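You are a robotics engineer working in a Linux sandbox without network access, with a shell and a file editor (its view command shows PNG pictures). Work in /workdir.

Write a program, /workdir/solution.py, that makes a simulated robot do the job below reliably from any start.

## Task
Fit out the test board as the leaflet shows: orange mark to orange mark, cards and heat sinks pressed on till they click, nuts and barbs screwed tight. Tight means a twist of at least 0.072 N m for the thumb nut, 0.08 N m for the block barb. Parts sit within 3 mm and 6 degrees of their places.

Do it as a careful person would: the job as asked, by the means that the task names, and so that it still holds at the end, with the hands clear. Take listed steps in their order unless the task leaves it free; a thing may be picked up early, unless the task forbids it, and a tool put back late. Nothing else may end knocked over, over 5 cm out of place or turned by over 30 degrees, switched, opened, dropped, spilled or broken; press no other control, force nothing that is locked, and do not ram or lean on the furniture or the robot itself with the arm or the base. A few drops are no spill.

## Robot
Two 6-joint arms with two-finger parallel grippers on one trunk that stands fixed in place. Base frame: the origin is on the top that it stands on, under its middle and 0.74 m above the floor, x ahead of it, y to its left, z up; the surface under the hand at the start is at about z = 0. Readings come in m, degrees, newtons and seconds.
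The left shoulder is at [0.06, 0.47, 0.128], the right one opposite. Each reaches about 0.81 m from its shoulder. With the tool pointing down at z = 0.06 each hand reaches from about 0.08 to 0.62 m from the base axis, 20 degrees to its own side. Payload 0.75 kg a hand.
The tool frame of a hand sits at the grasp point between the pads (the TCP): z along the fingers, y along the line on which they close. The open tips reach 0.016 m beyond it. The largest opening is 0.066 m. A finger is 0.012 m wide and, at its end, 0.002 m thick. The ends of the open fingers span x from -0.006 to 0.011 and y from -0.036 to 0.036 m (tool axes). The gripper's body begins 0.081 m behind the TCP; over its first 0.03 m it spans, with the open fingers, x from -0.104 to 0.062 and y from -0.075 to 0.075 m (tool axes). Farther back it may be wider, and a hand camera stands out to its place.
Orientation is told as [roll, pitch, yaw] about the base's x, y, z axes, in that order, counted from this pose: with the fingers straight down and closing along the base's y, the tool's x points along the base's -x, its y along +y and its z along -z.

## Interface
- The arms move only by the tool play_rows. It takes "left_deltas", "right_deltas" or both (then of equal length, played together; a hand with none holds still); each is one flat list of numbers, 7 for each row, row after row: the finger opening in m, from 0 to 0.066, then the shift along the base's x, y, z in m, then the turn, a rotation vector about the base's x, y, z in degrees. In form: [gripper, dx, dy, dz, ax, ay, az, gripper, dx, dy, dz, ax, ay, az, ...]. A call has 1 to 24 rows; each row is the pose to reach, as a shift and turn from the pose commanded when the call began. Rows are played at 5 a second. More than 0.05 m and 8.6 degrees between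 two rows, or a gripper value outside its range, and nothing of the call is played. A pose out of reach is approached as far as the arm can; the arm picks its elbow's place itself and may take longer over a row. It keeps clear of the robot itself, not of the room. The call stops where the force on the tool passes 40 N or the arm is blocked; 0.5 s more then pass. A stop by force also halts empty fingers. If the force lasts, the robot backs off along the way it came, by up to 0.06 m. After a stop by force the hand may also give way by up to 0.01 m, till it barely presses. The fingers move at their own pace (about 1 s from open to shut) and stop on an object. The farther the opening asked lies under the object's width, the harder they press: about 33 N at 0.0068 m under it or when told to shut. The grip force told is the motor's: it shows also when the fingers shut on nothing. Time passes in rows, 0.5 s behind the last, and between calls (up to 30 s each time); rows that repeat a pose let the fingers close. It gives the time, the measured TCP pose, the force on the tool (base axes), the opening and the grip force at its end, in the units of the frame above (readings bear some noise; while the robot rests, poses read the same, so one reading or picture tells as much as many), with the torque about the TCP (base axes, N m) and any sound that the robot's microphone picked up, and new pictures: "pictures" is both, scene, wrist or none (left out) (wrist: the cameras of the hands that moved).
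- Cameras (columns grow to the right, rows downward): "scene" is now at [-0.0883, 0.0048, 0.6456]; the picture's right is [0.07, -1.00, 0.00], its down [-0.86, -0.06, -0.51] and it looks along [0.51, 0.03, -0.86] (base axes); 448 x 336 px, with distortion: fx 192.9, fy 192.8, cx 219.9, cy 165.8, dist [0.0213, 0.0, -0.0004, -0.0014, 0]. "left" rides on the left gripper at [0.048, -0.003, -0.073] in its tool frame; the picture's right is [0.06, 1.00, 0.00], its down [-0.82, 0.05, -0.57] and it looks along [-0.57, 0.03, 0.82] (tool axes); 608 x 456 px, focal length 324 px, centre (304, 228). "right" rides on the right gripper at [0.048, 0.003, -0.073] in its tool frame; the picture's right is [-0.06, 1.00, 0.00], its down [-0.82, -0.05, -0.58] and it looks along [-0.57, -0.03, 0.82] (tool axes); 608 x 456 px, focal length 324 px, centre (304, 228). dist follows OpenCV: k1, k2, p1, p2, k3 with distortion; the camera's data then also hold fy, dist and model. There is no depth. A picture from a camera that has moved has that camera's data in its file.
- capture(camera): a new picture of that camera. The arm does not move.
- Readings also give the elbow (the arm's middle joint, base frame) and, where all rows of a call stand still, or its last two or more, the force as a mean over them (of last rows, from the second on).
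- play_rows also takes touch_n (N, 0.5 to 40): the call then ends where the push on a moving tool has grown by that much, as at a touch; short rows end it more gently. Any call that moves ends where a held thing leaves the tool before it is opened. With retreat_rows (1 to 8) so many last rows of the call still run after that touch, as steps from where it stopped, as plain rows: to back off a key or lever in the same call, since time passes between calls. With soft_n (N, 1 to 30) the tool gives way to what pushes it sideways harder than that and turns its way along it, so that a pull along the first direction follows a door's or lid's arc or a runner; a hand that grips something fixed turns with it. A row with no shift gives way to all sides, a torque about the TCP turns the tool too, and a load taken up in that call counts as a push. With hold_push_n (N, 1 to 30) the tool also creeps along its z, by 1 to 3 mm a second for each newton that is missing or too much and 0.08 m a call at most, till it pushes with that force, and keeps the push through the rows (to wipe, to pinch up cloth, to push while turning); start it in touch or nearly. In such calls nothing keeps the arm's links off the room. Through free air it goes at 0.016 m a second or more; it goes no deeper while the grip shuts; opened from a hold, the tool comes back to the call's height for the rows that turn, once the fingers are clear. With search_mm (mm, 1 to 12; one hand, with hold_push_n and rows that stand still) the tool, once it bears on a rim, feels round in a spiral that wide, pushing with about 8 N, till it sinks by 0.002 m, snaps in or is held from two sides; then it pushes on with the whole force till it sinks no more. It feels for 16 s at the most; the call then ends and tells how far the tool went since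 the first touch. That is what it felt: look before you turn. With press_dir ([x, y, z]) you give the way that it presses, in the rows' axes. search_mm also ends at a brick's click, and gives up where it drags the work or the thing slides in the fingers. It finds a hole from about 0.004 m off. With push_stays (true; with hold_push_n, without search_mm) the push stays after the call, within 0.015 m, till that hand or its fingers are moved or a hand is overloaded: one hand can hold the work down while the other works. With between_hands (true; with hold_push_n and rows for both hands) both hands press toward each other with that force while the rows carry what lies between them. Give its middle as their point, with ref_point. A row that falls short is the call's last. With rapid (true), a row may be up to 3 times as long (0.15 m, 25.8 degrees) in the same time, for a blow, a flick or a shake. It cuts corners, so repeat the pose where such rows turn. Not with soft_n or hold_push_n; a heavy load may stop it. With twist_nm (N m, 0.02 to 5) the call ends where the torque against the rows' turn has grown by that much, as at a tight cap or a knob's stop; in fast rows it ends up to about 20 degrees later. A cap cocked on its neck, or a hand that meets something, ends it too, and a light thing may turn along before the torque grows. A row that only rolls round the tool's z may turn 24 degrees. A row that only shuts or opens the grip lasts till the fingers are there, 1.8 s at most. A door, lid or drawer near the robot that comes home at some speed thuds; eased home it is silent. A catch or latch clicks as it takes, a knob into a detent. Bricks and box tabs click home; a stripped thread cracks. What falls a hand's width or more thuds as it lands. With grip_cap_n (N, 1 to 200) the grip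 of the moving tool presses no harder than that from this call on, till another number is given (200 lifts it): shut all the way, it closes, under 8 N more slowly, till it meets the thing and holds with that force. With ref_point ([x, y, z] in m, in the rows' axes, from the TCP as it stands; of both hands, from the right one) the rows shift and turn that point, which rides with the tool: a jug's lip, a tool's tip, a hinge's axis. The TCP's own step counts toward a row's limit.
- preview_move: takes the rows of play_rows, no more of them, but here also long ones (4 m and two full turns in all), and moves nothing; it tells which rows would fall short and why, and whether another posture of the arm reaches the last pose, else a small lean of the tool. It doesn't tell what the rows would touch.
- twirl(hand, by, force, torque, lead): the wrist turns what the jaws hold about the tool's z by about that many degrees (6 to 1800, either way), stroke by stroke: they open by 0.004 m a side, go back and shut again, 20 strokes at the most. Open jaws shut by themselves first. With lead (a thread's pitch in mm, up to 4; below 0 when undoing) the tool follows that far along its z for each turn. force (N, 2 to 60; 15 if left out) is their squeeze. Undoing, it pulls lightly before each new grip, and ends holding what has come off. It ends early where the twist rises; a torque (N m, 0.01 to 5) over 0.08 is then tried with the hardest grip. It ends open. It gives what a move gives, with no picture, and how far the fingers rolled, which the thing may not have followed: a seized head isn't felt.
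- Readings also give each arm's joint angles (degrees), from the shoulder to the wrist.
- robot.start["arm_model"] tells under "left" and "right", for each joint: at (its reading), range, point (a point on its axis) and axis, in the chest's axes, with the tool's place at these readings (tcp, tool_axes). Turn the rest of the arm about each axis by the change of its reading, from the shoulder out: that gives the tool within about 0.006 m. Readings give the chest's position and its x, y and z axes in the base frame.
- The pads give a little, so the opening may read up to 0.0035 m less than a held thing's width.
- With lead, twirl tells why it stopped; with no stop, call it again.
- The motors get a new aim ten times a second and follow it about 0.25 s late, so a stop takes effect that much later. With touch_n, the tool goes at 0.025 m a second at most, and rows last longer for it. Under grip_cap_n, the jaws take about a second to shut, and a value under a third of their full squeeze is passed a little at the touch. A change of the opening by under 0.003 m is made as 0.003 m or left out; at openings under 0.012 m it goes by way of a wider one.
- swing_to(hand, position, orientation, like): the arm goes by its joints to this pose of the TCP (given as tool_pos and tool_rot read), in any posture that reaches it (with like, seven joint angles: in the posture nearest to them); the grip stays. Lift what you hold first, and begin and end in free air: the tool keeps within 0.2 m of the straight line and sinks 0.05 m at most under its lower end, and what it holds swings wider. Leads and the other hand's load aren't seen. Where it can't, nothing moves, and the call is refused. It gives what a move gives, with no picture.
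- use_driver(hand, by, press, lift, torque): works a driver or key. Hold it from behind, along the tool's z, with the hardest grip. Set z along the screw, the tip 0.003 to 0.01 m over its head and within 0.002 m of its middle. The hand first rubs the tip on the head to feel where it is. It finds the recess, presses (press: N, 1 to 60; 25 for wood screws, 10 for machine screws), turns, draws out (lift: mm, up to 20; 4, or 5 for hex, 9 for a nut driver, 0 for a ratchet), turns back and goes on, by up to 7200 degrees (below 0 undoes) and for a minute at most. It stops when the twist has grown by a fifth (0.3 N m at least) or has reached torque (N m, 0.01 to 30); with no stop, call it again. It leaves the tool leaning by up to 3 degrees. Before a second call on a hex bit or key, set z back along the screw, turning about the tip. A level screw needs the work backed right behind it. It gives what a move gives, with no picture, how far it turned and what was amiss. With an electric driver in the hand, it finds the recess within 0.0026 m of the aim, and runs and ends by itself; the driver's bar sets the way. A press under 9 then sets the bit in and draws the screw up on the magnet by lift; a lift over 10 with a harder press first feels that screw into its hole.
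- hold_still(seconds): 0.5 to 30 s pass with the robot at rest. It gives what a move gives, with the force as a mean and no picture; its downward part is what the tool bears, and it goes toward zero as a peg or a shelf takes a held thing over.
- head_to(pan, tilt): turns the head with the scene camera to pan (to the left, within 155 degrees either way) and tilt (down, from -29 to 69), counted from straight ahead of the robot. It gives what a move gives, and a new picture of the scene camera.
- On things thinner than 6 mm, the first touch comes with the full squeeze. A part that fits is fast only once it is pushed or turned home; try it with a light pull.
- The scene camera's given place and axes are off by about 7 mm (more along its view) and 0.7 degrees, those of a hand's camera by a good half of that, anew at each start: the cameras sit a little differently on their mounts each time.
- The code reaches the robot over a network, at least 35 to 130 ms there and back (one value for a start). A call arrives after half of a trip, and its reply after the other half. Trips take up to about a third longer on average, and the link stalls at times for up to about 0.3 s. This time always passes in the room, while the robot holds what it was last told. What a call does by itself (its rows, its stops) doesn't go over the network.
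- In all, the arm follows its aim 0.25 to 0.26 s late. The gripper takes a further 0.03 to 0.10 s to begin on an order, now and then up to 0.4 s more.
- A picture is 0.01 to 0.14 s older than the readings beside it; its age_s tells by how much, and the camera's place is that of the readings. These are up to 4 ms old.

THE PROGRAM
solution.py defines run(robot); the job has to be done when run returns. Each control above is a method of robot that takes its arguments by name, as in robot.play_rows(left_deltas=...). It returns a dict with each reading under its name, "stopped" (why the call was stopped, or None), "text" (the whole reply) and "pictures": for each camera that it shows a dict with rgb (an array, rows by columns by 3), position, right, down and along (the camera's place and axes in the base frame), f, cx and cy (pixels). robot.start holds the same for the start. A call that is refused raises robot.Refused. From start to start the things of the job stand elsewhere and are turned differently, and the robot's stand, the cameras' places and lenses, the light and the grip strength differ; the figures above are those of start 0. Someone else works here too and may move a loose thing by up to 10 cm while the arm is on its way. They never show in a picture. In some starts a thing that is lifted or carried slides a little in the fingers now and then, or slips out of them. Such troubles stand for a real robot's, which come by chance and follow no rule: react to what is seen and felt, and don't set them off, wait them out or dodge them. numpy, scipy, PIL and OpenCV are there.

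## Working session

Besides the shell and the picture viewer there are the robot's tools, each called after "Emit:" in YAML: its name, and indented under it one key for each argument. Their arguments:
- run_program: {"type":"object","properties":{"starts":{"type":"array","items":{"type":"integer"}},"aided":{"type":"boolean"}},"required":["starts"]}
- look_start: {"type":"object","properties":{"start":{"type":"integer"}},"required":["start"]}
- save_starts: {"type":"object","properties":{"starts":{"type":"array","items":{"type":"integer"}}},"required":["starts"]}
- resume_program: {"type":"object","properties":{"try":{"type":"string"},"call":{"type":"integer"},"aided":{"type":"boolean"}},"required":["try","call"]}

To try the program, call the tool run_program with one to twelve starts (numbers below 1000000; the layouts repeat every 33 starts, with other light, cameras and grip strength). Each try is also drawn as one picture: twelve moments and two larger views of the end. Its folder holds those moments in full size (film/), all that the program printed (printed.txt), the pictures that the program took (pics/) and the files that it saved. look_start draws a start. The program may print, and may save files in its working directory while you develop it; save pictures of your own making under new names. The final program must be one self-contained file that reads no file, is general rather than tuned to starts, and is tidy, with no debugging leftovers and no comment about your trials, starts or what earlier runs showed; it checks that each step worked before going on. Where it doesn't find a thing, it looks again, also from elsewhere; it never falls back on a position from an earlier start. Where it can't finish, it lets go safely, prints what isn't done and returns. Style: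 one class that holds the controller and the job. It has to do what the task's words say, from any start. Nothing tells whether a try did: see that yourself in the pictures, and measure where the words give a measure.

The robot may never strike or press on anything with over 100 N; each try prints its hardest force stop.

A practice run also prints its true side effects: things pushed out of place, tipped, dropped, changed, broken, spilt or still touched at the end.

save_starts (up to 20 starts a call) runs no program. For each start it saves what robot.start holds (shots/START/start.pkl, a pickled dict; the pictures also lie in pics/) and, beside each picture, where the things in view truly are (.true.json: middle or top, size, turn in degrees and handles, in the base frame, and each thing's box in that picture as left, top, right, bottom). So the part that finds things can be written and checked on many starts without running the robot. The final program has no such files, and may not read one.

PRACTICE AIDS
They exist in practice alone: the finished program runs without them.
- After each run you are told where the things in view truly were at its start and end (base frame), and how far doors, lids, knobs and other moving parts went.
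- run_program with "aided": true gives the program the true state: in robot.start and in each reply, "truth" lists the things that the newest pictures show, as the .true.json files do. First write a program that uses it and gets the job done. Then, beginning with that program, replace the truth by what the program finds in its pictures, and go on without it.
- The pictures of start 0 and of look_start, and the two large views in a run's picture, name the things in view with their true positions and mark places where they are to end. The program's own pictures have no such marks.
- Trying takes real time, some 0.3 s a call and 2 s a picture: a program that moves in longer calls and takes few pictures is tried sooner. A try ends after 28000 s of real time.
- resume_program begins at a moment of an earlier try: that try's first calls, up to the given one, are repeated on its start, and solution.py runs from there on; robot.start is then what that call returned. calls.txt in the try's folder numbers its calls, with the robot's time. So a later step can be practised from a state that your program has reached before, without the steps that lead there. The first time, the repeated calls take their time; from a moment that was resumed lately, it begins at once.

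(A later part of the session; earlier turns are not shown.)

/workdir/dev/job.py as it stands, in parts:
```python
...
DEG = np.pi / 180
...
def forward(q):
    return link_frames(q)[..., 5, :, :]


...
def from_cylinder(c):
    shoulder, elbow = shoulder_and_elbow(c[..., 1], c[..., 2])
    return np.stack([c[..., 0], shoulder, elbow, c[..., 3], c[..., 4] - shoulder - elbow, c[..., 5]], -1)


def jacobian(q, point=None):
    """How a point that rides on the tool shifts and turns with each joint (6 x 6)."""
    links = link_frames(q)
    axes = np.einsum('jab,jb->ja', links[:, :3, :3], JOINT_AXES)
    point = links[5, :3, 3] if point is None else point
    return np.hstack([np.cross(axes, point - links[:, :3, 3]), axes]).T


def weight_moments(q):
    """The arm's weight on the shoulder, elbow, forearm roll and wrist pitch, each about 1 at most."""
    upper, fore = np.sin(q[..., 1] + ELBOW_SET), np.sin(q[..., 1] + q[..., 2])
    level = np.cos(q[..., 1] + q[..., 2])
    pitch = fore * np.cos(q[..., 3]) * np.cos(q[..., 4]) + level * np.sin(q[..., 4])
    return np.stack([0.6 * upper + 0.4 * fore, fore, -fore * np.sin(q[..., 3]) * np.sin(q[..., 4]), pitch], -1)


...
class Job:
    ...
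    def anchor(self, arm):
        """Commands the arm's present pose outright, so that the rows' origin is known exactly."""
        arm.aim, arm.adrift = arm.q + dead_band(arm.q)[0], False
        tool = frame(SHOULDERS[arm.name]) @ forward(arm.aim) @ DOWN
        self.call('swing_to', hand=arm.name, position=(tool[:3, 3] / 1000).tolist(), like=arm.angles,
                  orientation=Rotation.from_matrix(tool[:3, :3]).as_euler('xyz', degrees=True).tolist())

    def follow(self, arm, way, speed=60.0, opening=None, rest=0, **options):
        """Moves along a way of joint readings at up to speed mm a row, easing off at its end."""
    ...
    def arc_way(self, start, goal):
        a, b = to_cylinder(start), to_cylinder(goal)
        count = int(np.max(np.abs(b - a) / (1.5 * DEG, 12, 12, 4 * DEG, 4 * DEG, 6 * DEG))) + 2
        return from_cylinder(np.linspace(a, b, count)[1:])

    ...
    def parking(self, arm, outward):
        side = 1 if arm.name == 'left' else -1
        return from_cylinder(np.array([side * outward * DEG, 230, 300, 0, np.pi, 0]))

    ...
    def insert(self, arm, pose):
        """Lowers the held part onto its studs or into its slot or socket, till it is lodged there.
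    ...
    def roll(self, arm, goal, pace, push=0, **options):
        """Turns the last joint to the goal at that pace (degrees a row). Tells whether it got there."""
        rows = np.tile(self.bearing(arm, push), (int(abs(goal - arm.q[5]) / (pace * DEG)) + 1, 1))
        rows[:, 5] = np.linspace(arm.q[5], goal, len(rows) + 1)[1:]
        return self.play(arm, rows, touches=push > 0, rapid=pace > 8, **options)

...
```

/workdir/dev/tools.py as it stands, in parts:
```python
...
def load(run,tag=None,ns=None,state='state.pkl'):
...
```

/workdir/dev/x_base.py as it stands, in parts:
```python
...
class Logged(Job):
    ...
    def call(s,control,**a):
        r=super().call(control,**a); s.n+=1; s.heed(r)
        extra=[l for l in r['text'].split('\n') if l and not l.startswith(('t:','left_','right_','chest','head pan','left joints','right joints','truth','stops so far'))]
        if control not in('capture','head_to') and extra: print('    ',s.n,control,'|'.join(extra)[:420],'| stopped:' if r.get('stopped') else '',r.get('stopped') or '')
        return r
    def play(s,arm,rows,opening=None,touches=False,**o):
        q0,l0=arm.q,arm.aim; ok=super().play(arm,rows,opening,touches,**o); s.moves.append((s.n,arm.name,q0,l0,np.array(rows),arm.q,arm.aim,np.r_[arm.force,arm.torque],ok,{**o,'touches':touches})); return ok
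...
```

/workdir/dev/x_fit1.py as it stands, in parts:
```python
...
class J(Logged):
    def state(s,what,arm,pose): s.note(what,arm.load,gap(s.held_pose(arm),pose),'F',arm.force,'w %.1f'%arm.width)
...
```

```bash
cd /workdir; cat src/10_geometry.py | sed -n 1,241p
```

```text
"""Fits out the test board with two arms.

Lengths are in mm and angles in radians unless a name says otherwise. The world frame has the
board's axes (x away from the robot, y to its left, z up) and its origin on the table top, under
the middle of the processor socket. A frame is a 4 x 4 matrix.
"""
import itertools
from types import SimpleNamespace as Record

import cv2
import numpy as np
from scipy.spatial import ConvexHull, cKDTree
from scipy.spatial.transform import Rotation

cv2.setNumThreads(1)

# ------------------------------------------------------------------------------------ geometry

X, Y, Z = np.eye(3)
DEG = np.pi / 180


def unit(v):
    v = np.asarray(v, float)
    return v / np.maximum(np.linalg.norm(v, axis=-1, keepdims=True), 1e-12)


def length(v):
    return np.linalg.norm(v, axis=-1)


def frame(p=(0, 0, 0), axes=np.eye(3)):
    """The frame(s) with origin p and the given axes as columns."""
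    p, axes = np.asarray(p, float), np.asarray(axes, float)
    T = np.zeros(np.broadcast_shapes(p.shape[:-1], axes.shape[:-2]) + (4, 4))
    T[..., :3, :3], T[..., :3, 3], T[..., 3, 3] = axes, p, 1
    return T


def turn(vector):
    """The frame(s) turned by a rotation vector."""
    v = np.asarray(vector, float)
    return frame(axes=Rotation.from_rotvec(v.reshape(-1, 3)).as_matrix().reshape(v.shape + (3,)))


def about(axis, angle):
    return turn(np.multiply.outer(angle, axis))


def turn_of(T):
    return Rotation.from_matrix(T[..., :3, :3]).as_rotvec()


def invert(T):
    axes = np.swapaxes(T[..., :3, :3], -1, -2)
    return frame(-(axes @ T[..., :3, 3:])[..., 0], axes)


def carry(T, points):
    """Points (n x 3) taken through one frame or many."""
    return points @ np.swapaxes(T[..., :3, :3], -1, -2) + T[..., None, :3, 3]


def nudged(T, step):
    """T shifted by step[:3] and turned about its own origin by step[3:], in the outer axes."""
    return frame(T[..., :3, 3] + step[..., :3], turn(step[..., 3:])[..., :3, :3] @ T[..., :3, :3])


def gap(goal, T):
    """The step that nudges T onto goal."""
    return np.concatenate([goal[..., :3, 3] - T[..., :3, 3], turn_of(goal @ invert(T))], -1)


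def raised(T, height):
    return frame(height * Z) @ T


def backed(T, distance):
    return T @ frame(-distance * Z)


def facing(z, y, p=(0, 0, 0)):
    """The frame(s) at p with the given z axis, and a y axis as near to y as can be."""
    z = unit(z)
    x = unit(np.cross(y, z))
    z = np.broadcast_to(z, x.shape)
    return frame(p, np.stack([x, np.cross(z, x), z], -1))


def grid(*axes):
    return np.stack(np.meshgrid(*axes, indexing='ij'), -1).reshape(-1, len(axes)).astype(float)


# ------------------------------------------------------------------------------------ the arms

UPPER_ARM, ELBOW_SET, FOREARM, HAND = np.hypot(59.55, 300), np.arctan2(59.55, 300), 300.0, 199.7
SHOULDERS = {'left': (59.9, 470, 128), 'right': (59.9, -470, 128)}
MOUNTS = {'left': frame((47.7, -2.85, -72.1)) @ turn(np.radians((-28.07, -26.43, 83.64))),
          'right': frame((47.7, 2.85, -73.6)) @ turn(np.radians((-26.86, -28.51, 90.21)))}
DOWN = frame(axes=np.diag([-1.0, 1.0, -1.0]))
JOINT_AXES = np.array([Z, Y, Y, Z, Y, Z])
LINKS = np.array([0 * Z, 0 * Z, (59.55, 0, 300), FOREARM * Z, 0 * Z, HAND * Z])
JOINT_RANGE = {'left': np.radians([(-75, -95, 19, -110, 14, -168), (62, 68, 160, 110, 122, 168)]),
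               'right': np.radians([(-62, -95, 19, -110, 14, -168), (75, 68, 160, 110, 122, 168)])}
SAG, FRICTION = np.radians([0, 1.43, 0.55, 0.45, 0.2, 0]), np.radians([0.15, 0.22, 0.17, 0.1, 0.14, 0.12])
JITTER = np.radians([0.1, 0.14, 0.2, 0.14, 0.18, 0.19])
STIFFNESS = np.array([200, 550, 550, 110, 250, 50]) * 1000.0  # N mm for a radian
# What is unknown about an arm: joint offsets, sag of four joints, shoulder frame, hand length, camera mount.
ARM_SPREAD = np.r_[[3 * DEG] * 6, [0.3 * DEG] * 4, 25, 25, 2, 0.3 * DEG, 0.3 * DEG, 0.1 * DEG,
                   1, [3] * 3, [0.7 * DEG] * 3]


def link_frames(q):
    """The frames behind the six joints, from the shoulder; the last is the tool's."""
    steps = turn(np.asarray(q)[..., None] * JOINT_AXES)
    steps[..., :3, 3] = LINKS
    for j in range(1, 6):
        steps[..., j, :, :] = steps[..., j - 1, :, :] @ steps[..., j, :, :]
    return steps


def forward(q):
    return link_frames(q)[..., 5, :, :]


def shoulder_and_elbow(radius, height):
    cosine = (radius ** 2 + height ** 2 - UPPER_ARM ** 2 - FOREARM ** 2) / (2 * UPPER_ARM * FOREARM)
    bend = np.arccos(np.clip(cosine, -1, 1))
    lift = np.arctan2(FOREARM * np.sin(bend), UPPER_ARM + FOREARM * np.cos(bend))
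    return np.arctan2(radius, height) - lift - ELBOW_SET, bend + ELBOW_SET


def inverse(T):
    """Joint angles for tool frames; out of reach, the elbow comes out stretched beyond its range."""
    x, y, z = np.moveaxis(T[..., :3, 3] - HAND * T[..., :3, 2], -1, 0)
    waist = np.arctan2(y, x)
    shoulder, elbow = shoulder_and_elbow(np.hypot(x, y), z)
    M = about(Y, -shoulder - elbow) @ about(Z, -waist) @ T
    return np.stack([waist, shoulder, elbow, np.arctan2(M[..., 1, 2], M[..., 0, 2]),
                     np.arccos(np.clip(M[..., 2, 2], -1, 1)), np.arctan2(M[..., 2, 1], -M[..., 2, 0])], -1)


def to_cylinder(q):
    """Coordinates in which a straight way keeps the hand's height and lean and the joints' ranges."""
    upper, fore = q[1] + ELBOW_SET, q[1] + q[2]
    return np.array([q[0], UPPER_ARM * np.sin(upper) + FOREARM * np.sin(fore),
                     UPPER_ARM * np.cos(upper) + FOREARM * np.cos(fore), q[3], fore + q[4], q[5]])


def from_cylinder(c):
    shoulder, elbow = shoulder_and_elbow(c[..., 1], c[..., 2])
    return np.stack([c[..., 0], shoulder, elbow, c[..., 3], c[..., 4] - shoulder - elbow, c[..., 5]], -1)


def jacobian(q, point=None):
    """How a point that rides on the tool shifts and turns with each joint (6 x 6)."""
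    links = link_frames(q)
    axes = np.einsum('jab,jb->ja', links[:, :3, :3], JOINT_AXES)
    point = links[5, :3, 3] if point is None else point
    return np.hstack([np.cross(axes, point - links[:, :3, 3]), axes]).T


def weight_moments(q):
    """The arm's weight on the shoulder, elbow, forearm roll and wrist pitch, each about 1 at most."""
    upper, fore = np.sin(q[..., 1] + ELBOW_SET), np.sin(q[..., 1] + q[..., 2])
    level = np.cos(q[..., 1] + q[..., 2])
    pitch = fore * np.cos(q[..., 3]) * np.cos(q[..., 4]) + level * np.sin(q[..., 4])
    return np.stack([0.6 * upper + 0.4 * fore, fore, -fore * np.sin(q[..., 3]) * np.sin(q[..., 4]), pitch], -1)


def dead_band(q):
    """How far the joints' aims may lie from their readings without moving them: the middle and half the width."""
    sag = SAG * np.r_[0, weight_moments(q), 0]
    return -sag, FRICTION + 0.53 * np.abs(sag)


def joint_errors(arm, q):
    errors = np.zeros_like(q) + arm.errors[:6]
    errors[..., 1:5] += arm.errors[6:10] * weight_moments(q)
    return errors


def shoulder_frame(arm):
    return nudged(arm.shoulder, arm.errors[10:16])


def mount_frame(arm):
    return nudged(MOUNTS[arm.name], arm.errors[17:23])


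def true_tool(arm, q):
    """Where the tool truly is in the world when the joints read q."""
    return true_links(arm, q)[2]


def true_links(arm, q):
    """The frames of the upper arm, the forearm and the tool."""
    links = shoulder_frame(arm) @ link_frames(q + joint_errors(arm, q))
    return links[..., 1, :, :], links[..., 2, :, :], backed(links[..., 5, :, :], -arm.errors[16])


def joints_for(arm, T):
    """What the joints read when the tool is truly at T."""
    q = inverse(invert(shoulder_frame(arm)) @ backed(T, arm.errors[16]))
    return q - joint_errors(arm, q - arm.errors[:6])


def within_range(arm, q, margin=0.0):
    low, high = JOINT_RANGE[arm.name]
    return ((q > low + margin) & (q < high - margin)).all(-1)


def camera_model(arm, q):
    """The hand camera's true frame, and its derivative by the arm's unknown errors (6 x 23)."""
    base, true_q = shoulder_frame(arm), q + joint_errors(arm, q)
    tool = true_tool(arm, q)
    camera = tool @ mount_frame(arm)
    joints = np.kron(np.eye(2), base[:3, :3]) @ jacobian(true_q, (invert(base) @ camera)[:3, 3])
    stand = np.eye(6)
    stand[:3, 3:] = np.cross(np.eye(3), camera[:3, 3] - base[:3, 3]).T
    return camera, np.hstack([joints, joints[:, 1:5] * weight_moments(q), stand,
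                              np.r_[tool[:3, 2], 0, 0, 0][:, None], np.kron(np.eye(2), tool[:3, :3])])


def refit_arm(arm):
    """Fits the arm's errors to all its sightings of the board and of its own fingers."""
    for _ in range(3):
        normal, right = np.diag(ARM_SPREAD ** -2.0), -arm.errors / ARM_SPREAD ** 2
        for q, seen, weight in arm.sightings:
            if q is None:
                miss, slope = gap(seen, mount_frame(arm)), np.eye(23)[17:]
            else:
                camera, slope = camera_model(arm, q)
                miss = gap(seen, camera)
            trust = 1 / np.sqrt(1 + miss @ weight @ miss / 20)
            normal += trust * slope.T @ weight @ slope
            right += trust * slope.T @ weight @ miss
        step = np.linalg.solve(normal, right)
        arm.errors, arm.doubt = arm.errors + step, np.linalg.inv(normal)
        if np.abs(step / ARM_SPREAD).max() < 0.01:
            break
```

```bash
cd /workdir; cat > dev/mv.py <<'E'
import sys; sys.path.insert(0,'/workdir/dev')
from tools import *
st=pickle.load(open(f'/workdir/runs/{sys.argv[1]}/state.pkl','rb')); a,b=int(sys.argv[2]),int(sys.argv[3])
for n,name,q0,l0,rows,q1,l1,F,ok,o in st['moves']:
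    if a<=n<=b: print(n,len(rows),'want',((rows[-1]-q0)/DEG).round(2),'got',((q1-q0)/DEG).round(2),'aim-q',((l1-q1)/DEG).round(2),'dz %.1f'%(forward(q1)[2,3]-forward(q0)[2,3]),F[:3],ok,{k:v for k,v in o.items() if v})
E
python3 dev/mv.py 022_start0 193 207; python3 dev/mv.py 022_start0 548 562; grep -h -i -E "search|spiral" runs/014_start*/out.txt | cut -c1-330 | head
```

```text
194 3 want [ 0.    0.53  0.    0.16 -0.17 -0.36] got [-0.02  0.73 -0.01  0.34 -0.22 -0.28] aim-q [-0.01 -1.67 -0.43 -0.18 -0.04 -0.09] dz -6.9 [ 4.   5.9 -3. ] True {}
195 3 want [ 0.   -0.16  0.   -0.14  0.    0.  ] got [-0.01 -0.08  0.34 -0.04 -0.16 -0.02] aim-q [-0.01 -1.59 -0.78 -0.14  0.08  0.  ] dz -1.0 [-0.8 -1.  -4.6] True {}
196 3 want [ 0.   -0.35  0.    0.    0.   -0.13] got [ 0.02 -0.07  0.66 -0.04 -0.5  -0.02] aim-q [-0.04 -1.81 -1.1  -0.02  0.42 -0.13] dz -2.8 [ 0.5  0.6 -4.4] True {}
197 3 want [ 0.   -0.59  0.    0.   -0.18  0.  ] got [-0.01 -0.32  0.08 -0.02 -0.22  0.08] aim-q [-0.01 -1.85 -0.53 -0.04 -0.05 -0.12] dz 2.6 [-1.8 -2.2 -5.1] True {}
198 3 want [ 0.   -0.35  0.    0.    0.   -0.16] got [-0.05 -0.1   0.07  0.03 -0.25 -0.48] aim-q [ 0.03 -1.88 -0.52 -0.09  0.17  0.27] dz 0.6 [ 2.5  3.8 -3.6] True {}
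199 3 want [ 0.   -0.17  0.    0.    0.    0.3 ] got [-0.01 -0.12  0.39  0.01 -0.07  0.18] aim-q [-0.01 -1.74 -0.84 -0.07 -0.01  0.15] dz -0.9 [-2.4 -2.7 -4.6] True {}
200 3 want [ 0.   -0.35  0.    0.09 -0.17  0.  ] got [-0.07 -0.12 -0.1   0.12 -0.04 -0.18] aim-q [ 0.04 -1.92 -0.34 -0.09 -0.21  0.23] dz 1.7 [ 3.4  7.2 -2.3] True {}
201 3 want [ 0.   -0.2   0.    0.13  0.    0.17] got [-0.02 -0.19  0.2   0.   -0.03  0.28] aim-q [-0.01 -1.74 -0.65  0.07 -0.07 -0.07] dz 0.8 [-0.9 -1.9 -4.5] True {}
202 3 want [ 0.    0.    0.    0.17 -0.22 -0.13] got [ 0.    0.09 -0.18  0.12 -0.17 -0.13] aim-q [-0.02 -1.83 -0.26  0.01 -0.15  0.02] dz 0.1 [ 3.8  6.8 -2.5] True {}
203 3 want [0.   0.   0.   0.   0.12 0.  ] got [-0.01 -0.08  0.52  0.01 -0.23  0.06] aim-q [-0.01 -1.66 -0.97 -0.04  0.24 -0.04] dz -2.0 [ 1.6  3.2 -3.8] True {}
204 3 want [ 0.   -0.36  0.    0.    0.    0.  ] got [ 0.01 -0.24  0.46  0.   -0.22 -0.01] aim-q [-0.04 -1.85 -0.91 -0.03  0.18  0.03] dz -0.1 [ 0.2  1.2 -4.4] True {}
205 3 want [ 0.   -0.3   0.    0.   -0.32  0.  ] got [-0.01 -0.1   0.22 -0.01 -0.34 -0.04] aim-q [-0.01 -1.96 -0.67 -0.02 -0.02  0.06] dz -0.2 [-0.4 -0.6 -4.6] True {}
206 5 want [0.   0.46 0.   0.   0.   0.  ] got [-0.01  0.19  0.16  0.05 -0.23  0.06] aim-q [-0.01 -0.64 -0.83 -0.08  0.21 -0.  ] dz -2.7 [-1.5 -4.8 -3. ] True {'touches': True}
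207 12 want [-0.03  1.11  3.14  0.   -4.26 -0.04] got [ 0.01  0.65  3.24 -0.05 -4.16 -0.06] aim-q [-0.21 -0.44 -0.08 -0.03 -0.27 -0.08] dz -23.0 [-1.9 -1.8  1.5] True {'touches': True}
548 3 want [ 0.    0.37  0.    0.    0.   -0.18] got [ 0.02  0.34 -0.05 -0.07 -0.03  0.02] aim-q [-0.03 -1.44 -0.11  0.17 -0.26  0.01] dz -3.0 [-0.7 -0.1 -0.7] True {}
549 1 want [0. 0. 0. 0. 0. 0.] got [ 0.    0.03 -0.07 -0.09  0.1   0.02] aim-q [-0.03 -1.47 -0.04  0.26 -0.36 -0.  ] dz 0.1 [-1.9 -3.5  0.1] True {'grip_cap_n': 12, 'touches': True}
550 1 want [0. 0. 0. 0. 0. 0.] got [0. 0. 0. 0. 0. 0.] aim-q [-0.03 -1.47 -0.04  0.26 -0.36 -0.  ] dz 0.0 [-1.7 -3.8  0.8] True {'touches': True}
551 14 want [  0.     0.     0.     0.     0.   299.58] got [ -0.14  -0.01   0.03   0.01   0.56 117.22] aim-q [0. 0. 0. 0. 0. 0.] dz 0.0 [-2.2 -1.7  0.8] False {'rapid': True, 'twist_nm': 0.06}
552 1 want [0. 0. 0. 0. 0. 0.] got [ 0.05 -0.27 -0.01 -0.03 -0.78 -0.29] aim-q [-0.06 -1.19 -0.15  0.14  0.5   0.46] dz 2.5 [ 3.9  5.9 -0.4] True {}
553 6 want [   0.      0.      0.      0.      0.   -117.36] got [  -0.35    0.37   -3.82    1.66    3.77 -118.14] aim-q [ 0.34 -1.83  3.66 -1.55 -4.06  0.83] dz 16.9 [-4.4 -7.3 -1.1] True {'rapid': True}
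554 3 want [ 0.52 -0.    3.73 -1.72 -3.24  0.  ] got [ 0.13  0.36 -0.25 -0.3   0.67 -0.52] aim-q [ 0.39 -1.82  3.82 -1.32 -4.2   0.79] dz -2.2 [-4.2 -6.7 -0.5] True {}
555 3 want [ 0.39 -1.42  5.88 -1.41 -5.79  1.12] got [ 0.01  0.02  1.2   0.01 -1.72  0.34] aim-q [ 0.45 -2.88  4.62 -1.41 -4.46  1.05] dz -6.5 [3.4 4.8 0.4] True {}
556 3 want [ 0.39 -1.32  4.47 -1.43 -3.99  0.82] got [-0.   -0.01  0.16 -0.01 -0.36 -0.03] aim-q [ 0.54 -2.85  4.36 -1.51 -4.11  1.22] dz -0.7 [3.8 6.2 0.4] True {}
557 3 want [ 0.39 -1.29  4.3  -1.42 -3.62  0.86] got [ 0.18 -0.09  0.11 -0.26  0.1   0.3 ] aim-q [ 0.43 -2.85  4.34 -1.36 -4.3   1.03] dz 0.2 [-2.1 -3.7 -2.5] True {}
558 3 want [ 0.   -1.2   4.19 -0.63 -3.71  0.45] got [-0.18 -0.12  0.35  0.46 -0.27  0.16] aim-q [ 0.44 -2.82  4.08 -1.38 -4.12  0.85] dz -0.5 [-1.7 -2.7 -1.9] True {}
559 1 want [0. 0. 0. 0. 0. 0.] got [-0.36 -0.   -0.09 -0.    0.39 -0.63] aim-q [ 0.8  -2.82  4.17 -1.38 -4.51  1.48] dz 0.5 [-2.  -5.7 -0.1] True {'grip_cap_n': 200, 'touches': True}
560 1 want [0. 0. 0. 0. 0. 0.] got [ 0.    0.    0.01  0.   -0.02 -0.  ] aim-q [ 0.8  -2.83  4.16 -1.38 -4.49  1.48] dz -0.1 [-3.2 -6.3  0.1] True {'touches': True}
561 24 want [ 0.  0.  0.  0.  0. 70.] got [-0.36  1.38 -3.5   1.07  2.89  7.91] aim-q [0. 0. 0. 0. 0. 0.] dz 5.6 [ 1.3  1.6 -2. ] False {'twist_nm': 0.1152}
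562 2 want [0. 0. 0. 0. 0. 0.] got [ 0.03 -1.04  0.8  -0.43 -1.24  0.47] aim-q [ 0.23 -0.84 -0.46  0.06  0.46  0.16] dz 5.4 [7.7 8.7 0.7] True {}
```

```bash
cd /workdir; grep -l "torque grew" runs/*/out.txt; python3 dev/mv.py 022_start0 540 547;  python3 dev/mv.py 022_start0 562 566; sed -n '549,556p' runs/022_start0/calls.txt | cut -c1-700
```

```text
runs/022_start0/out.txt
540 14 want [   0.      0.      0.      0.      0.   -300.14] got [   0.01   -0.02   -0.24   -0.08   -0.04 -299.81] aim-q [-0.02 -1.45  0.11  0.14 -0.15 -0.23] dz 1.4 [2.  2.1 0.2] True {'rapid': True}
541 3 want [0.   0.   0.45 0.14 0.   0.  ] got [-0.   -0.07  0.59 -0.    0.07 -0.11] aim-q [-0.01 -1.4  -0.26  0.2  -0.26  0.27] dz -2.4 [-0.2 -1.5 -0.8] True {}
542 1 want [0. 0. 0. 0. 0. 0.] got [ 0.04  0.08 -0.2   0.05  0.19  0.15] aim-q [-0.04 -1.48 -0.06  0.15 -0.45  0.12] dz 0.3 [-1.5 -2.1 -0.4] True {'grip_cap_n': 12, 'touches': True}
543 1 want [0. 0. 0. 0. 0. 0.] got [0. 0. 0. 0. 0. 0.] aim-q [-0.04 -1.48 -0.06  0.15 -0.45  0.12] dz 0.0 [-1.4 -1.7 -0.3] True {'touches': True}
544 14 want [  0.     0.     0.     0.     0.   299.63] got [ -0.08   0.02  -0.19   0.15   0.04 299.03] aim-q [ 0.07 -1.49  0.03 -0.06 -0.23  0.87] dz 0.8 [-0.8 -2.6 -0.1] True {'rapid': True, 'twist_nm': 0.06}
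545 1 want [0. 0. 0. 0. 0. 0.] got [-0.   -0.02 -0.01  0.   -0.03  0.59] aim-q [-0.01 -1.45 -0.15  0.08 -0.16 -0.34] dz 0.2 [ 0.3  1.6 -1.1] True {}
546 14 want [   0.      0.      0.      0.      0.   -299.99] got [  -0.05   -0.06   -0.28    0.04    0.06 -299.77] aim-q [ 0.04 -1.41  0.12  0.05 -0.25 -0.09] dz 2.0 [ 1.3  2.1 -0.2] True {'rapid': True}
547 3 want [0.   0.4  0.   0.16 0.19 0.  ] got [ 0.02  0.35 -0.57  0.08  0.74  0.16] aim-q [-0.03 -1.42  0.41  0.17 -0.74  0.05] dz -0.3 [-3.2 -6.5 -0.6] True {}
562 2 want [0. 0. 0. 0. 0. 0.] got [ 0.03 -1.04  0.8  -0.43 -1.24  0.47] aim-q [ 0.23 -0.84 -0.46  0.06  0.46  0.16] dz 5.4 [7.7 8.7 0.7] True {}
563 1 want [0. 0. 0. 0. 0. 0.] got [-0.   -0.12  0.17  0.16 -0.17 -0.02] aim-q [ 0.24 -0.72 -0.63 -0.1   0.63  0.18] dz 0.3 [ 3.5  4.5 -1.5] True {'touches': True}
564 2 want [0. 0. 0. 0. 0. 0.] got [ 0.06 -1.07  0.7  -0.3  -1.22  0.49] aim-q [ 0.21 -0.8  -0.36 -0.08  0.44  0.14] dz 6.4 [ 5.5  8.9 -0.3] True {}
565 6 want [-0.17  0.93 -7.08  0.14  7.87 -0.38] got [ 0.   -0.18 -7.23 -0.2   7.21  0.06] aim-q [ 0.09 -0.76  0.49 -0.04 -0.12  0.2 ] dz 39.4 [2.2 2.4 0.5] True {}
549 894.9 s play_rows
550 895.6 s play_rows
551 898.0 s play_rows
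552 898.8 s play_rows
553 900.6 s play_rows
554 901.8 s play_rows
555 903.0 s play_rows
556 904.2 s play_rows
```

```bash
cd /workdir; cat > solution.py <<'E'
import sys; sys.path.insert(0,'/workdir/dev')
from x_base import *
def run(robot):
    j=Logged(robot); a=j.arms[1]
    def show(t,q0): print(t,'dq',((a.q-q0)/DEG).round(2),'dxyz',(forward(a.q)[:3,3]-forward(q0)[:3,3]).round(1),'F',a.force,'T',a.torque,'t',j.reply.get('t'), j.reply['stopped'])
    def raw(rows,**o): j.call('play_rows',right_deltas=np.ravel(rows).tolist(),pictures='none',**o)
    try:
        for arm in j.arms: j.anchor(arm)
        j.follow(j.arms[0], j.arc_way(j.arms[0].q, j.parking(j.arms[0], 15)), 50)
        home=from_cylinder(np.array([55*DEG,540,200,0,np.pi,-2.0]))
        for variant in ('zero','comp','anchor'):
            j.anchor(a); j.follow(a,j.arc_way(a.q,home),50,rest=2); j.play(a,[a.q]*2); q0=a.q
            print('=====',variant)
            ok=j.roll(a,2.0,22,twist_nm=0.02); show('rolled %s'%ok,q0)
            if ok:
                ok=j.play(a,[a.q+np.array([0,0.002,0,0,0,0])*k for k in range(1,12)],touch_n=0.5); show('touch %s'%ok,q0)
            if variant=='zero':
                raw([[0.03,0,0,0,0,0,0]]); show('open',q0)
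                raw([[0.03,0,0,0,0,0,0]]*3); show('still',q0)
                z=forward(a.q)[:3,2]
                raw([[0.03,0,0,0,*(-z*20*k)] for k in range(1,7)],rapid=True); show('back',q0)
                raw([[0.03,0,0,0,0,0,0]]*3); show('still',q0)
            if variant=='comp':
                j.play(a,[a.q],30); show('open',q0)
                j.play(a,[a.q]*3,30,True); show('still',q0)
                j.roll(a,a.q[5]-2,22); show('back',q0)
            if variant=='anchor':
                j.anchor(a); show('anchor',q0)
                j.play(a,[a.q],30); show('open',q0)
                j.roll(a,a.q[5]-2,22); show('back',q0)
    except Exception: print(traceback.format_exc())
E
```

```text
(no output)
```

Emit:
run_program:
  starts: [0]
  aided: true

```text
start 0: the program ran to its end; ended at 43 s after 28 calls; force stops 0; side effects: none; picture: runs/023_start0/film.png
truly, at the start (base frame, m): processor middle [0.243, -0.183, 0.016], turned 0.0 degrees; water block middle [0.416, -0.236, 0.014], turned -174.0 degrees; mounting spring middle [0.43, -0.151, 0.009], turned -143.0 degrees; narrow heat sink middle [0.298, 0.428, 0.007], turned 167.0 degrees; long heat sink middle [0.055, 0.15, 0.007], turned 35.0 degrees; square heat sink middle [0.487, 0.466, 0.008], turned -48.0 degrees; thumb nut middle [0.193, 0.047, 0.008], turned 87.0 degrees; thumb nut middle [0.136, -0.098, 0.008], turned 3.0 degrees; thumb nut middle [0.068, -0.311, 0.008], turned -9.0 degrees; thumb nut middle [0.069, -0.225, 0.008], turned 89.0 degrees; block barb middle [0.317, -0.274, 0.014], turned -47.0 degrees; block barb middle [0.564, -0.176, 0.01], turned 1.0 degrees; memory stick middle [0.295, 0.308, 0.022], turned -90.0 degrees; memory stick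 middle [0.295, 0.276, 0.022], turned -90.0 degrees; memory stick middle [0.295, 0.244, 0.022], turned 90.0 degrees; memory stick middle [0.295, 0.212, 0.022], turned -90.0 degrees
truly, at the end (base frame, m): processor middle [0.243, -0.183, 0.016], turned 0.0 degrees; water block middle [0.416, -0.236, 0.014], turned -174.0 degrees; narrow heat sink middle [0.298, 0.428, 0.007], turned 167.0 degrees; long heat sink middle [0.055, 0.15, 0.007], turned 35.0 degrees; square heat sink middle [0.487, 0.466, 0.008], turned -48.0 degrees; thumb nut middle [0.193, 0.047, 0.008], turned 87.0 degrees; thumb nut middle [0.136, -0.098, 0.008], turned 3.0 degrees; thumb nut middle [0.068, -0.311, 0.008], turned -9.0 degrees; thumb nut middle [0.069, -0.225, 0.008], turned 89.0 degrees; block barb middle [0.317, -0.274, 0.014], turned -47.0 degrees; block barb middle [0.564, -0.176, 0.01], turned 1.0 degrees; memory stick middle [0.295, 0.308, 0.022], turned -90.0 degrees; memory stick middle [0.295, 0.276, 0.022], turned -90.0 degrees; memory stick middle [0.295, 0.244, 0.022], turned 90.0 degrees; memory stick middle [0.295, 0.212, 0.022], turned -90.0 degrees; graphics card middle [0.499, 0.262, 0.008], turned -87.0 degrees
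```

```bash
cd /workdir; cat runs/023_start0/out.txt | cut -c1-260
```

```text
===== zero
rolled True dq [ -0.    -0.09  -0.26   0.11   0.04 228.8 ] dxyz [0.1 0.8 2.2] F [2.8 4.8 1.7] T [-0.01  0.06 -0.01] t 12.2 None
     8 play_rows stopped in row 1 (right hand): the force on the tool changed by as much as was asked; the commanded pose now lies on the row's line, as far along as the tool got | stopped: stopped in row 1 (right hand): the force on the tool changed by as muc
touch False dq [  0.    -0.13  -0.18   0.11   0.01 229.01] dxyz [0.  0.7 2.2] F [3.3 1.9 0.6] T [-0.05  0.1   0.01] t 12.9 stopped in row 1 (right hand): the force on the tool changed by as much as was asked; the commanded pose now lies on the row's line, as f
open dq [  0.04  -0.09  -0.25   0.02   0.07 229.04] dxyz [-0.   0.7  2.1] F [1.  3.1 1.2] T [-0.03  0.08  0.  ] t 14.1 None
still dq [  0.04  -0.09  -0.22   0.02   0.05 229.04] dxyz [-0.   0.7  2. ] F [-0.2  2.5  0.6] T [-0.1   0.11  0.04] t 15.2 None
back dq [ -0.37   1.68  -3.97   1.33   3.92 109.27] dxyz [-1.4  0.   5. ] F [-5.9 -8.3 -2.4] T [ 0.08 -0.13 -0.03] t 17.0 None
still dq [ -0.37   1.71  -4.02   1.32   3.94 109.16] dxyz [-1.3 -0.   5. ] F [-6.5 -7.9 -2. ] T [ 0.11 -0.12  0.  ] t 18.2 None
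===== comp
rolled True dq [ -0.02   0.01  -0.47   0.07   0.11 229.09] dxyz [0.6 1.  2.4] F [3.1 4.2 1.9] T [-0.05  0.08 -0.02] t 25.8 None
     17 play_rows stopped in row 2 (right hand): the force on the tool changed by as much as was asked; the commanded pose now lies on the row's line, as far along as the tool got | stopped: stopped in row 2 (right hand): the force on the tool changed by as mu
touch False dq [  0.02   0.01  -0.69   0.16   0.5  229.13] dxyz [-0.3  0.8  3.5] F [-4.9 -7.2 -2.6] T [ 0.04 -0.1   0.03] t 26.8 stopped in row 2 (right hand): the force on the tool changed by as much as was asked; the commanded pose now lies on the row's line
open dq [ -0.01  -0.08  -2.05   0.22   1.38 229.11] dxyz [ 0.4  1.8 11.5] F [-2.7 -4.4 -3.7] T [ 0.03 -0.1   0.01] t 28.0 None
still dq [ -0.01  -0.03  -2.21   0.22   1.48 229.11] dxyz [ 0.5  1.9 11.8] F [-2.8 -3.5 -2.8] T [ 0.07 -0.1  -0.03] t 29.2 None
back dq [ -0.32   0.92  -7.19   1.11   5.29 114.83] dxyz [ 1.2  3.2 28.9] F [-6.9 -8.2 -3. ] T [ 0.12 -0.01  0.01] t 30.9 None
===== anchor
rolled True dq [  0.03   0.1   -0.51   0.08   0.14 229.03] dxyz [0.2 1.3 1.7] F [2.5 4.3 0. ] T [-0.1   0.07  0.02] t 38.8 None
     25 play_rows stopped in row 1 (right hand): the force on the tool changed by as much as was asked; the commanded pose now lies on the row's line, as far along as the tool got | stopped: stopped in row 1 (right hand): the force on the tool changed by as mu
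touch False dq [  0.05   0.07  -0.43   0.04   0.01 229.25] dxyz [0.3 1.5 1.6] F [-0.8 -0.3 -0.1] T [0.06 0.   0.01] t 39.5 stopped in row 1 (right hand): the force on the tool changed by as much as was asked; the commanded pose now lies on the row's line, as f
anchor dq [  0.03   0.07  -0.45   0.17   0.08 229.23] dxyz [-0.   1.5  1.7] F [0.5 1.  0.1] T [-0.13  0.03 -0.01] t 40.3 None
open dq [  0.04  -0.03  -0.29   0.13  -0.08 229.25] dxyz [0.  1.5 1.8] F [-0.6 -0.5 -0.7] T [-0.01  0.    0.04] t 41.0 None
back dq [  0.01  -0.15  -0.61   0.29   0.33 115.12] dxyz [-0.4  1.3  4.6] F [-2.1 -3.5 -0.7] T [-0.02  0.1  -0.01] t 42.8 None
```

```bash
cd /workdir; cat > dev/st1.py <<'E'
from tools import *
D=[]
for r in (4,12,1,20,7):
    st=pickle.load(open(f'/workdir/runs/022_start{r}/state.pkl','rb'))
    for n,name,q0,l0,rows,q1,l1,F,ok,o in st['moves']:
        if ok: D.append((jacobian(q1).T@np.r_[F[:3],1000*F[3:]], l1-q1, weight_moments(q1), r))
T=np.array([d[0] for d in D]);E=np.array([d[1] for d in D]);W=np.array([np.r_[0,d[2],0] for d in D]); R=np.array([d[3] for d in D])
for j in range(6):
    A=np.c_[T[:,j],W[:,j],np.ones(len(T))]; w=np.ones(len(T))
    for _ in range(5):
        c=np.linalg.lstsq(A*w[:,None],E[:,j]*w,rcond=None)[0]; res=E[:,j]-A@c; w=1/np.sqrt(1+(res/np.median(np.abs(res))/2)**2)
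    # reverse regression
    B=np.c_[E[:,j],W[:,j],np.ones(len(T))]; c2=np.linalg.lstsq(B*w[:,None],T[:,j]*w,rcond=None)[0]
    print(j,'K %.0f .. %.0f Nm/rad'%(-1/c[0]/1000,-c2[0]/1000),'sag %.2f'%(c[1]/DEG),'res %.2f deg'%(np.median(np.abs(res))/DEG*1.5),'corr %.2f'%np.corrcoef(T[:,j],E[:,j]-c[1]*W[:,j])[0,1])
E
cd dev; python3 st1.py
```

```text
0 K 3870 .. 14 Nm/rad sag 0.00 res 0.08 deg corr -0.03
1 K 262 .. 218 Nm/rad sag -1.23 res 0.19 deg corr -0.81
2 K 397 .. 178 Nm/rad sag -0.46 res 0.18 deg corr -0.57
3 K 273 .. 20 Nm/rad sag -0.41 res 0.12 deg corr -0.28
4 K 380 .. 86 Nm/rad sag -0.20 res 0.17 deg corr -0.37
5 K 68 .. 2 Nm/rad sag 0.00 res 0.17 deg corr -0.13
```

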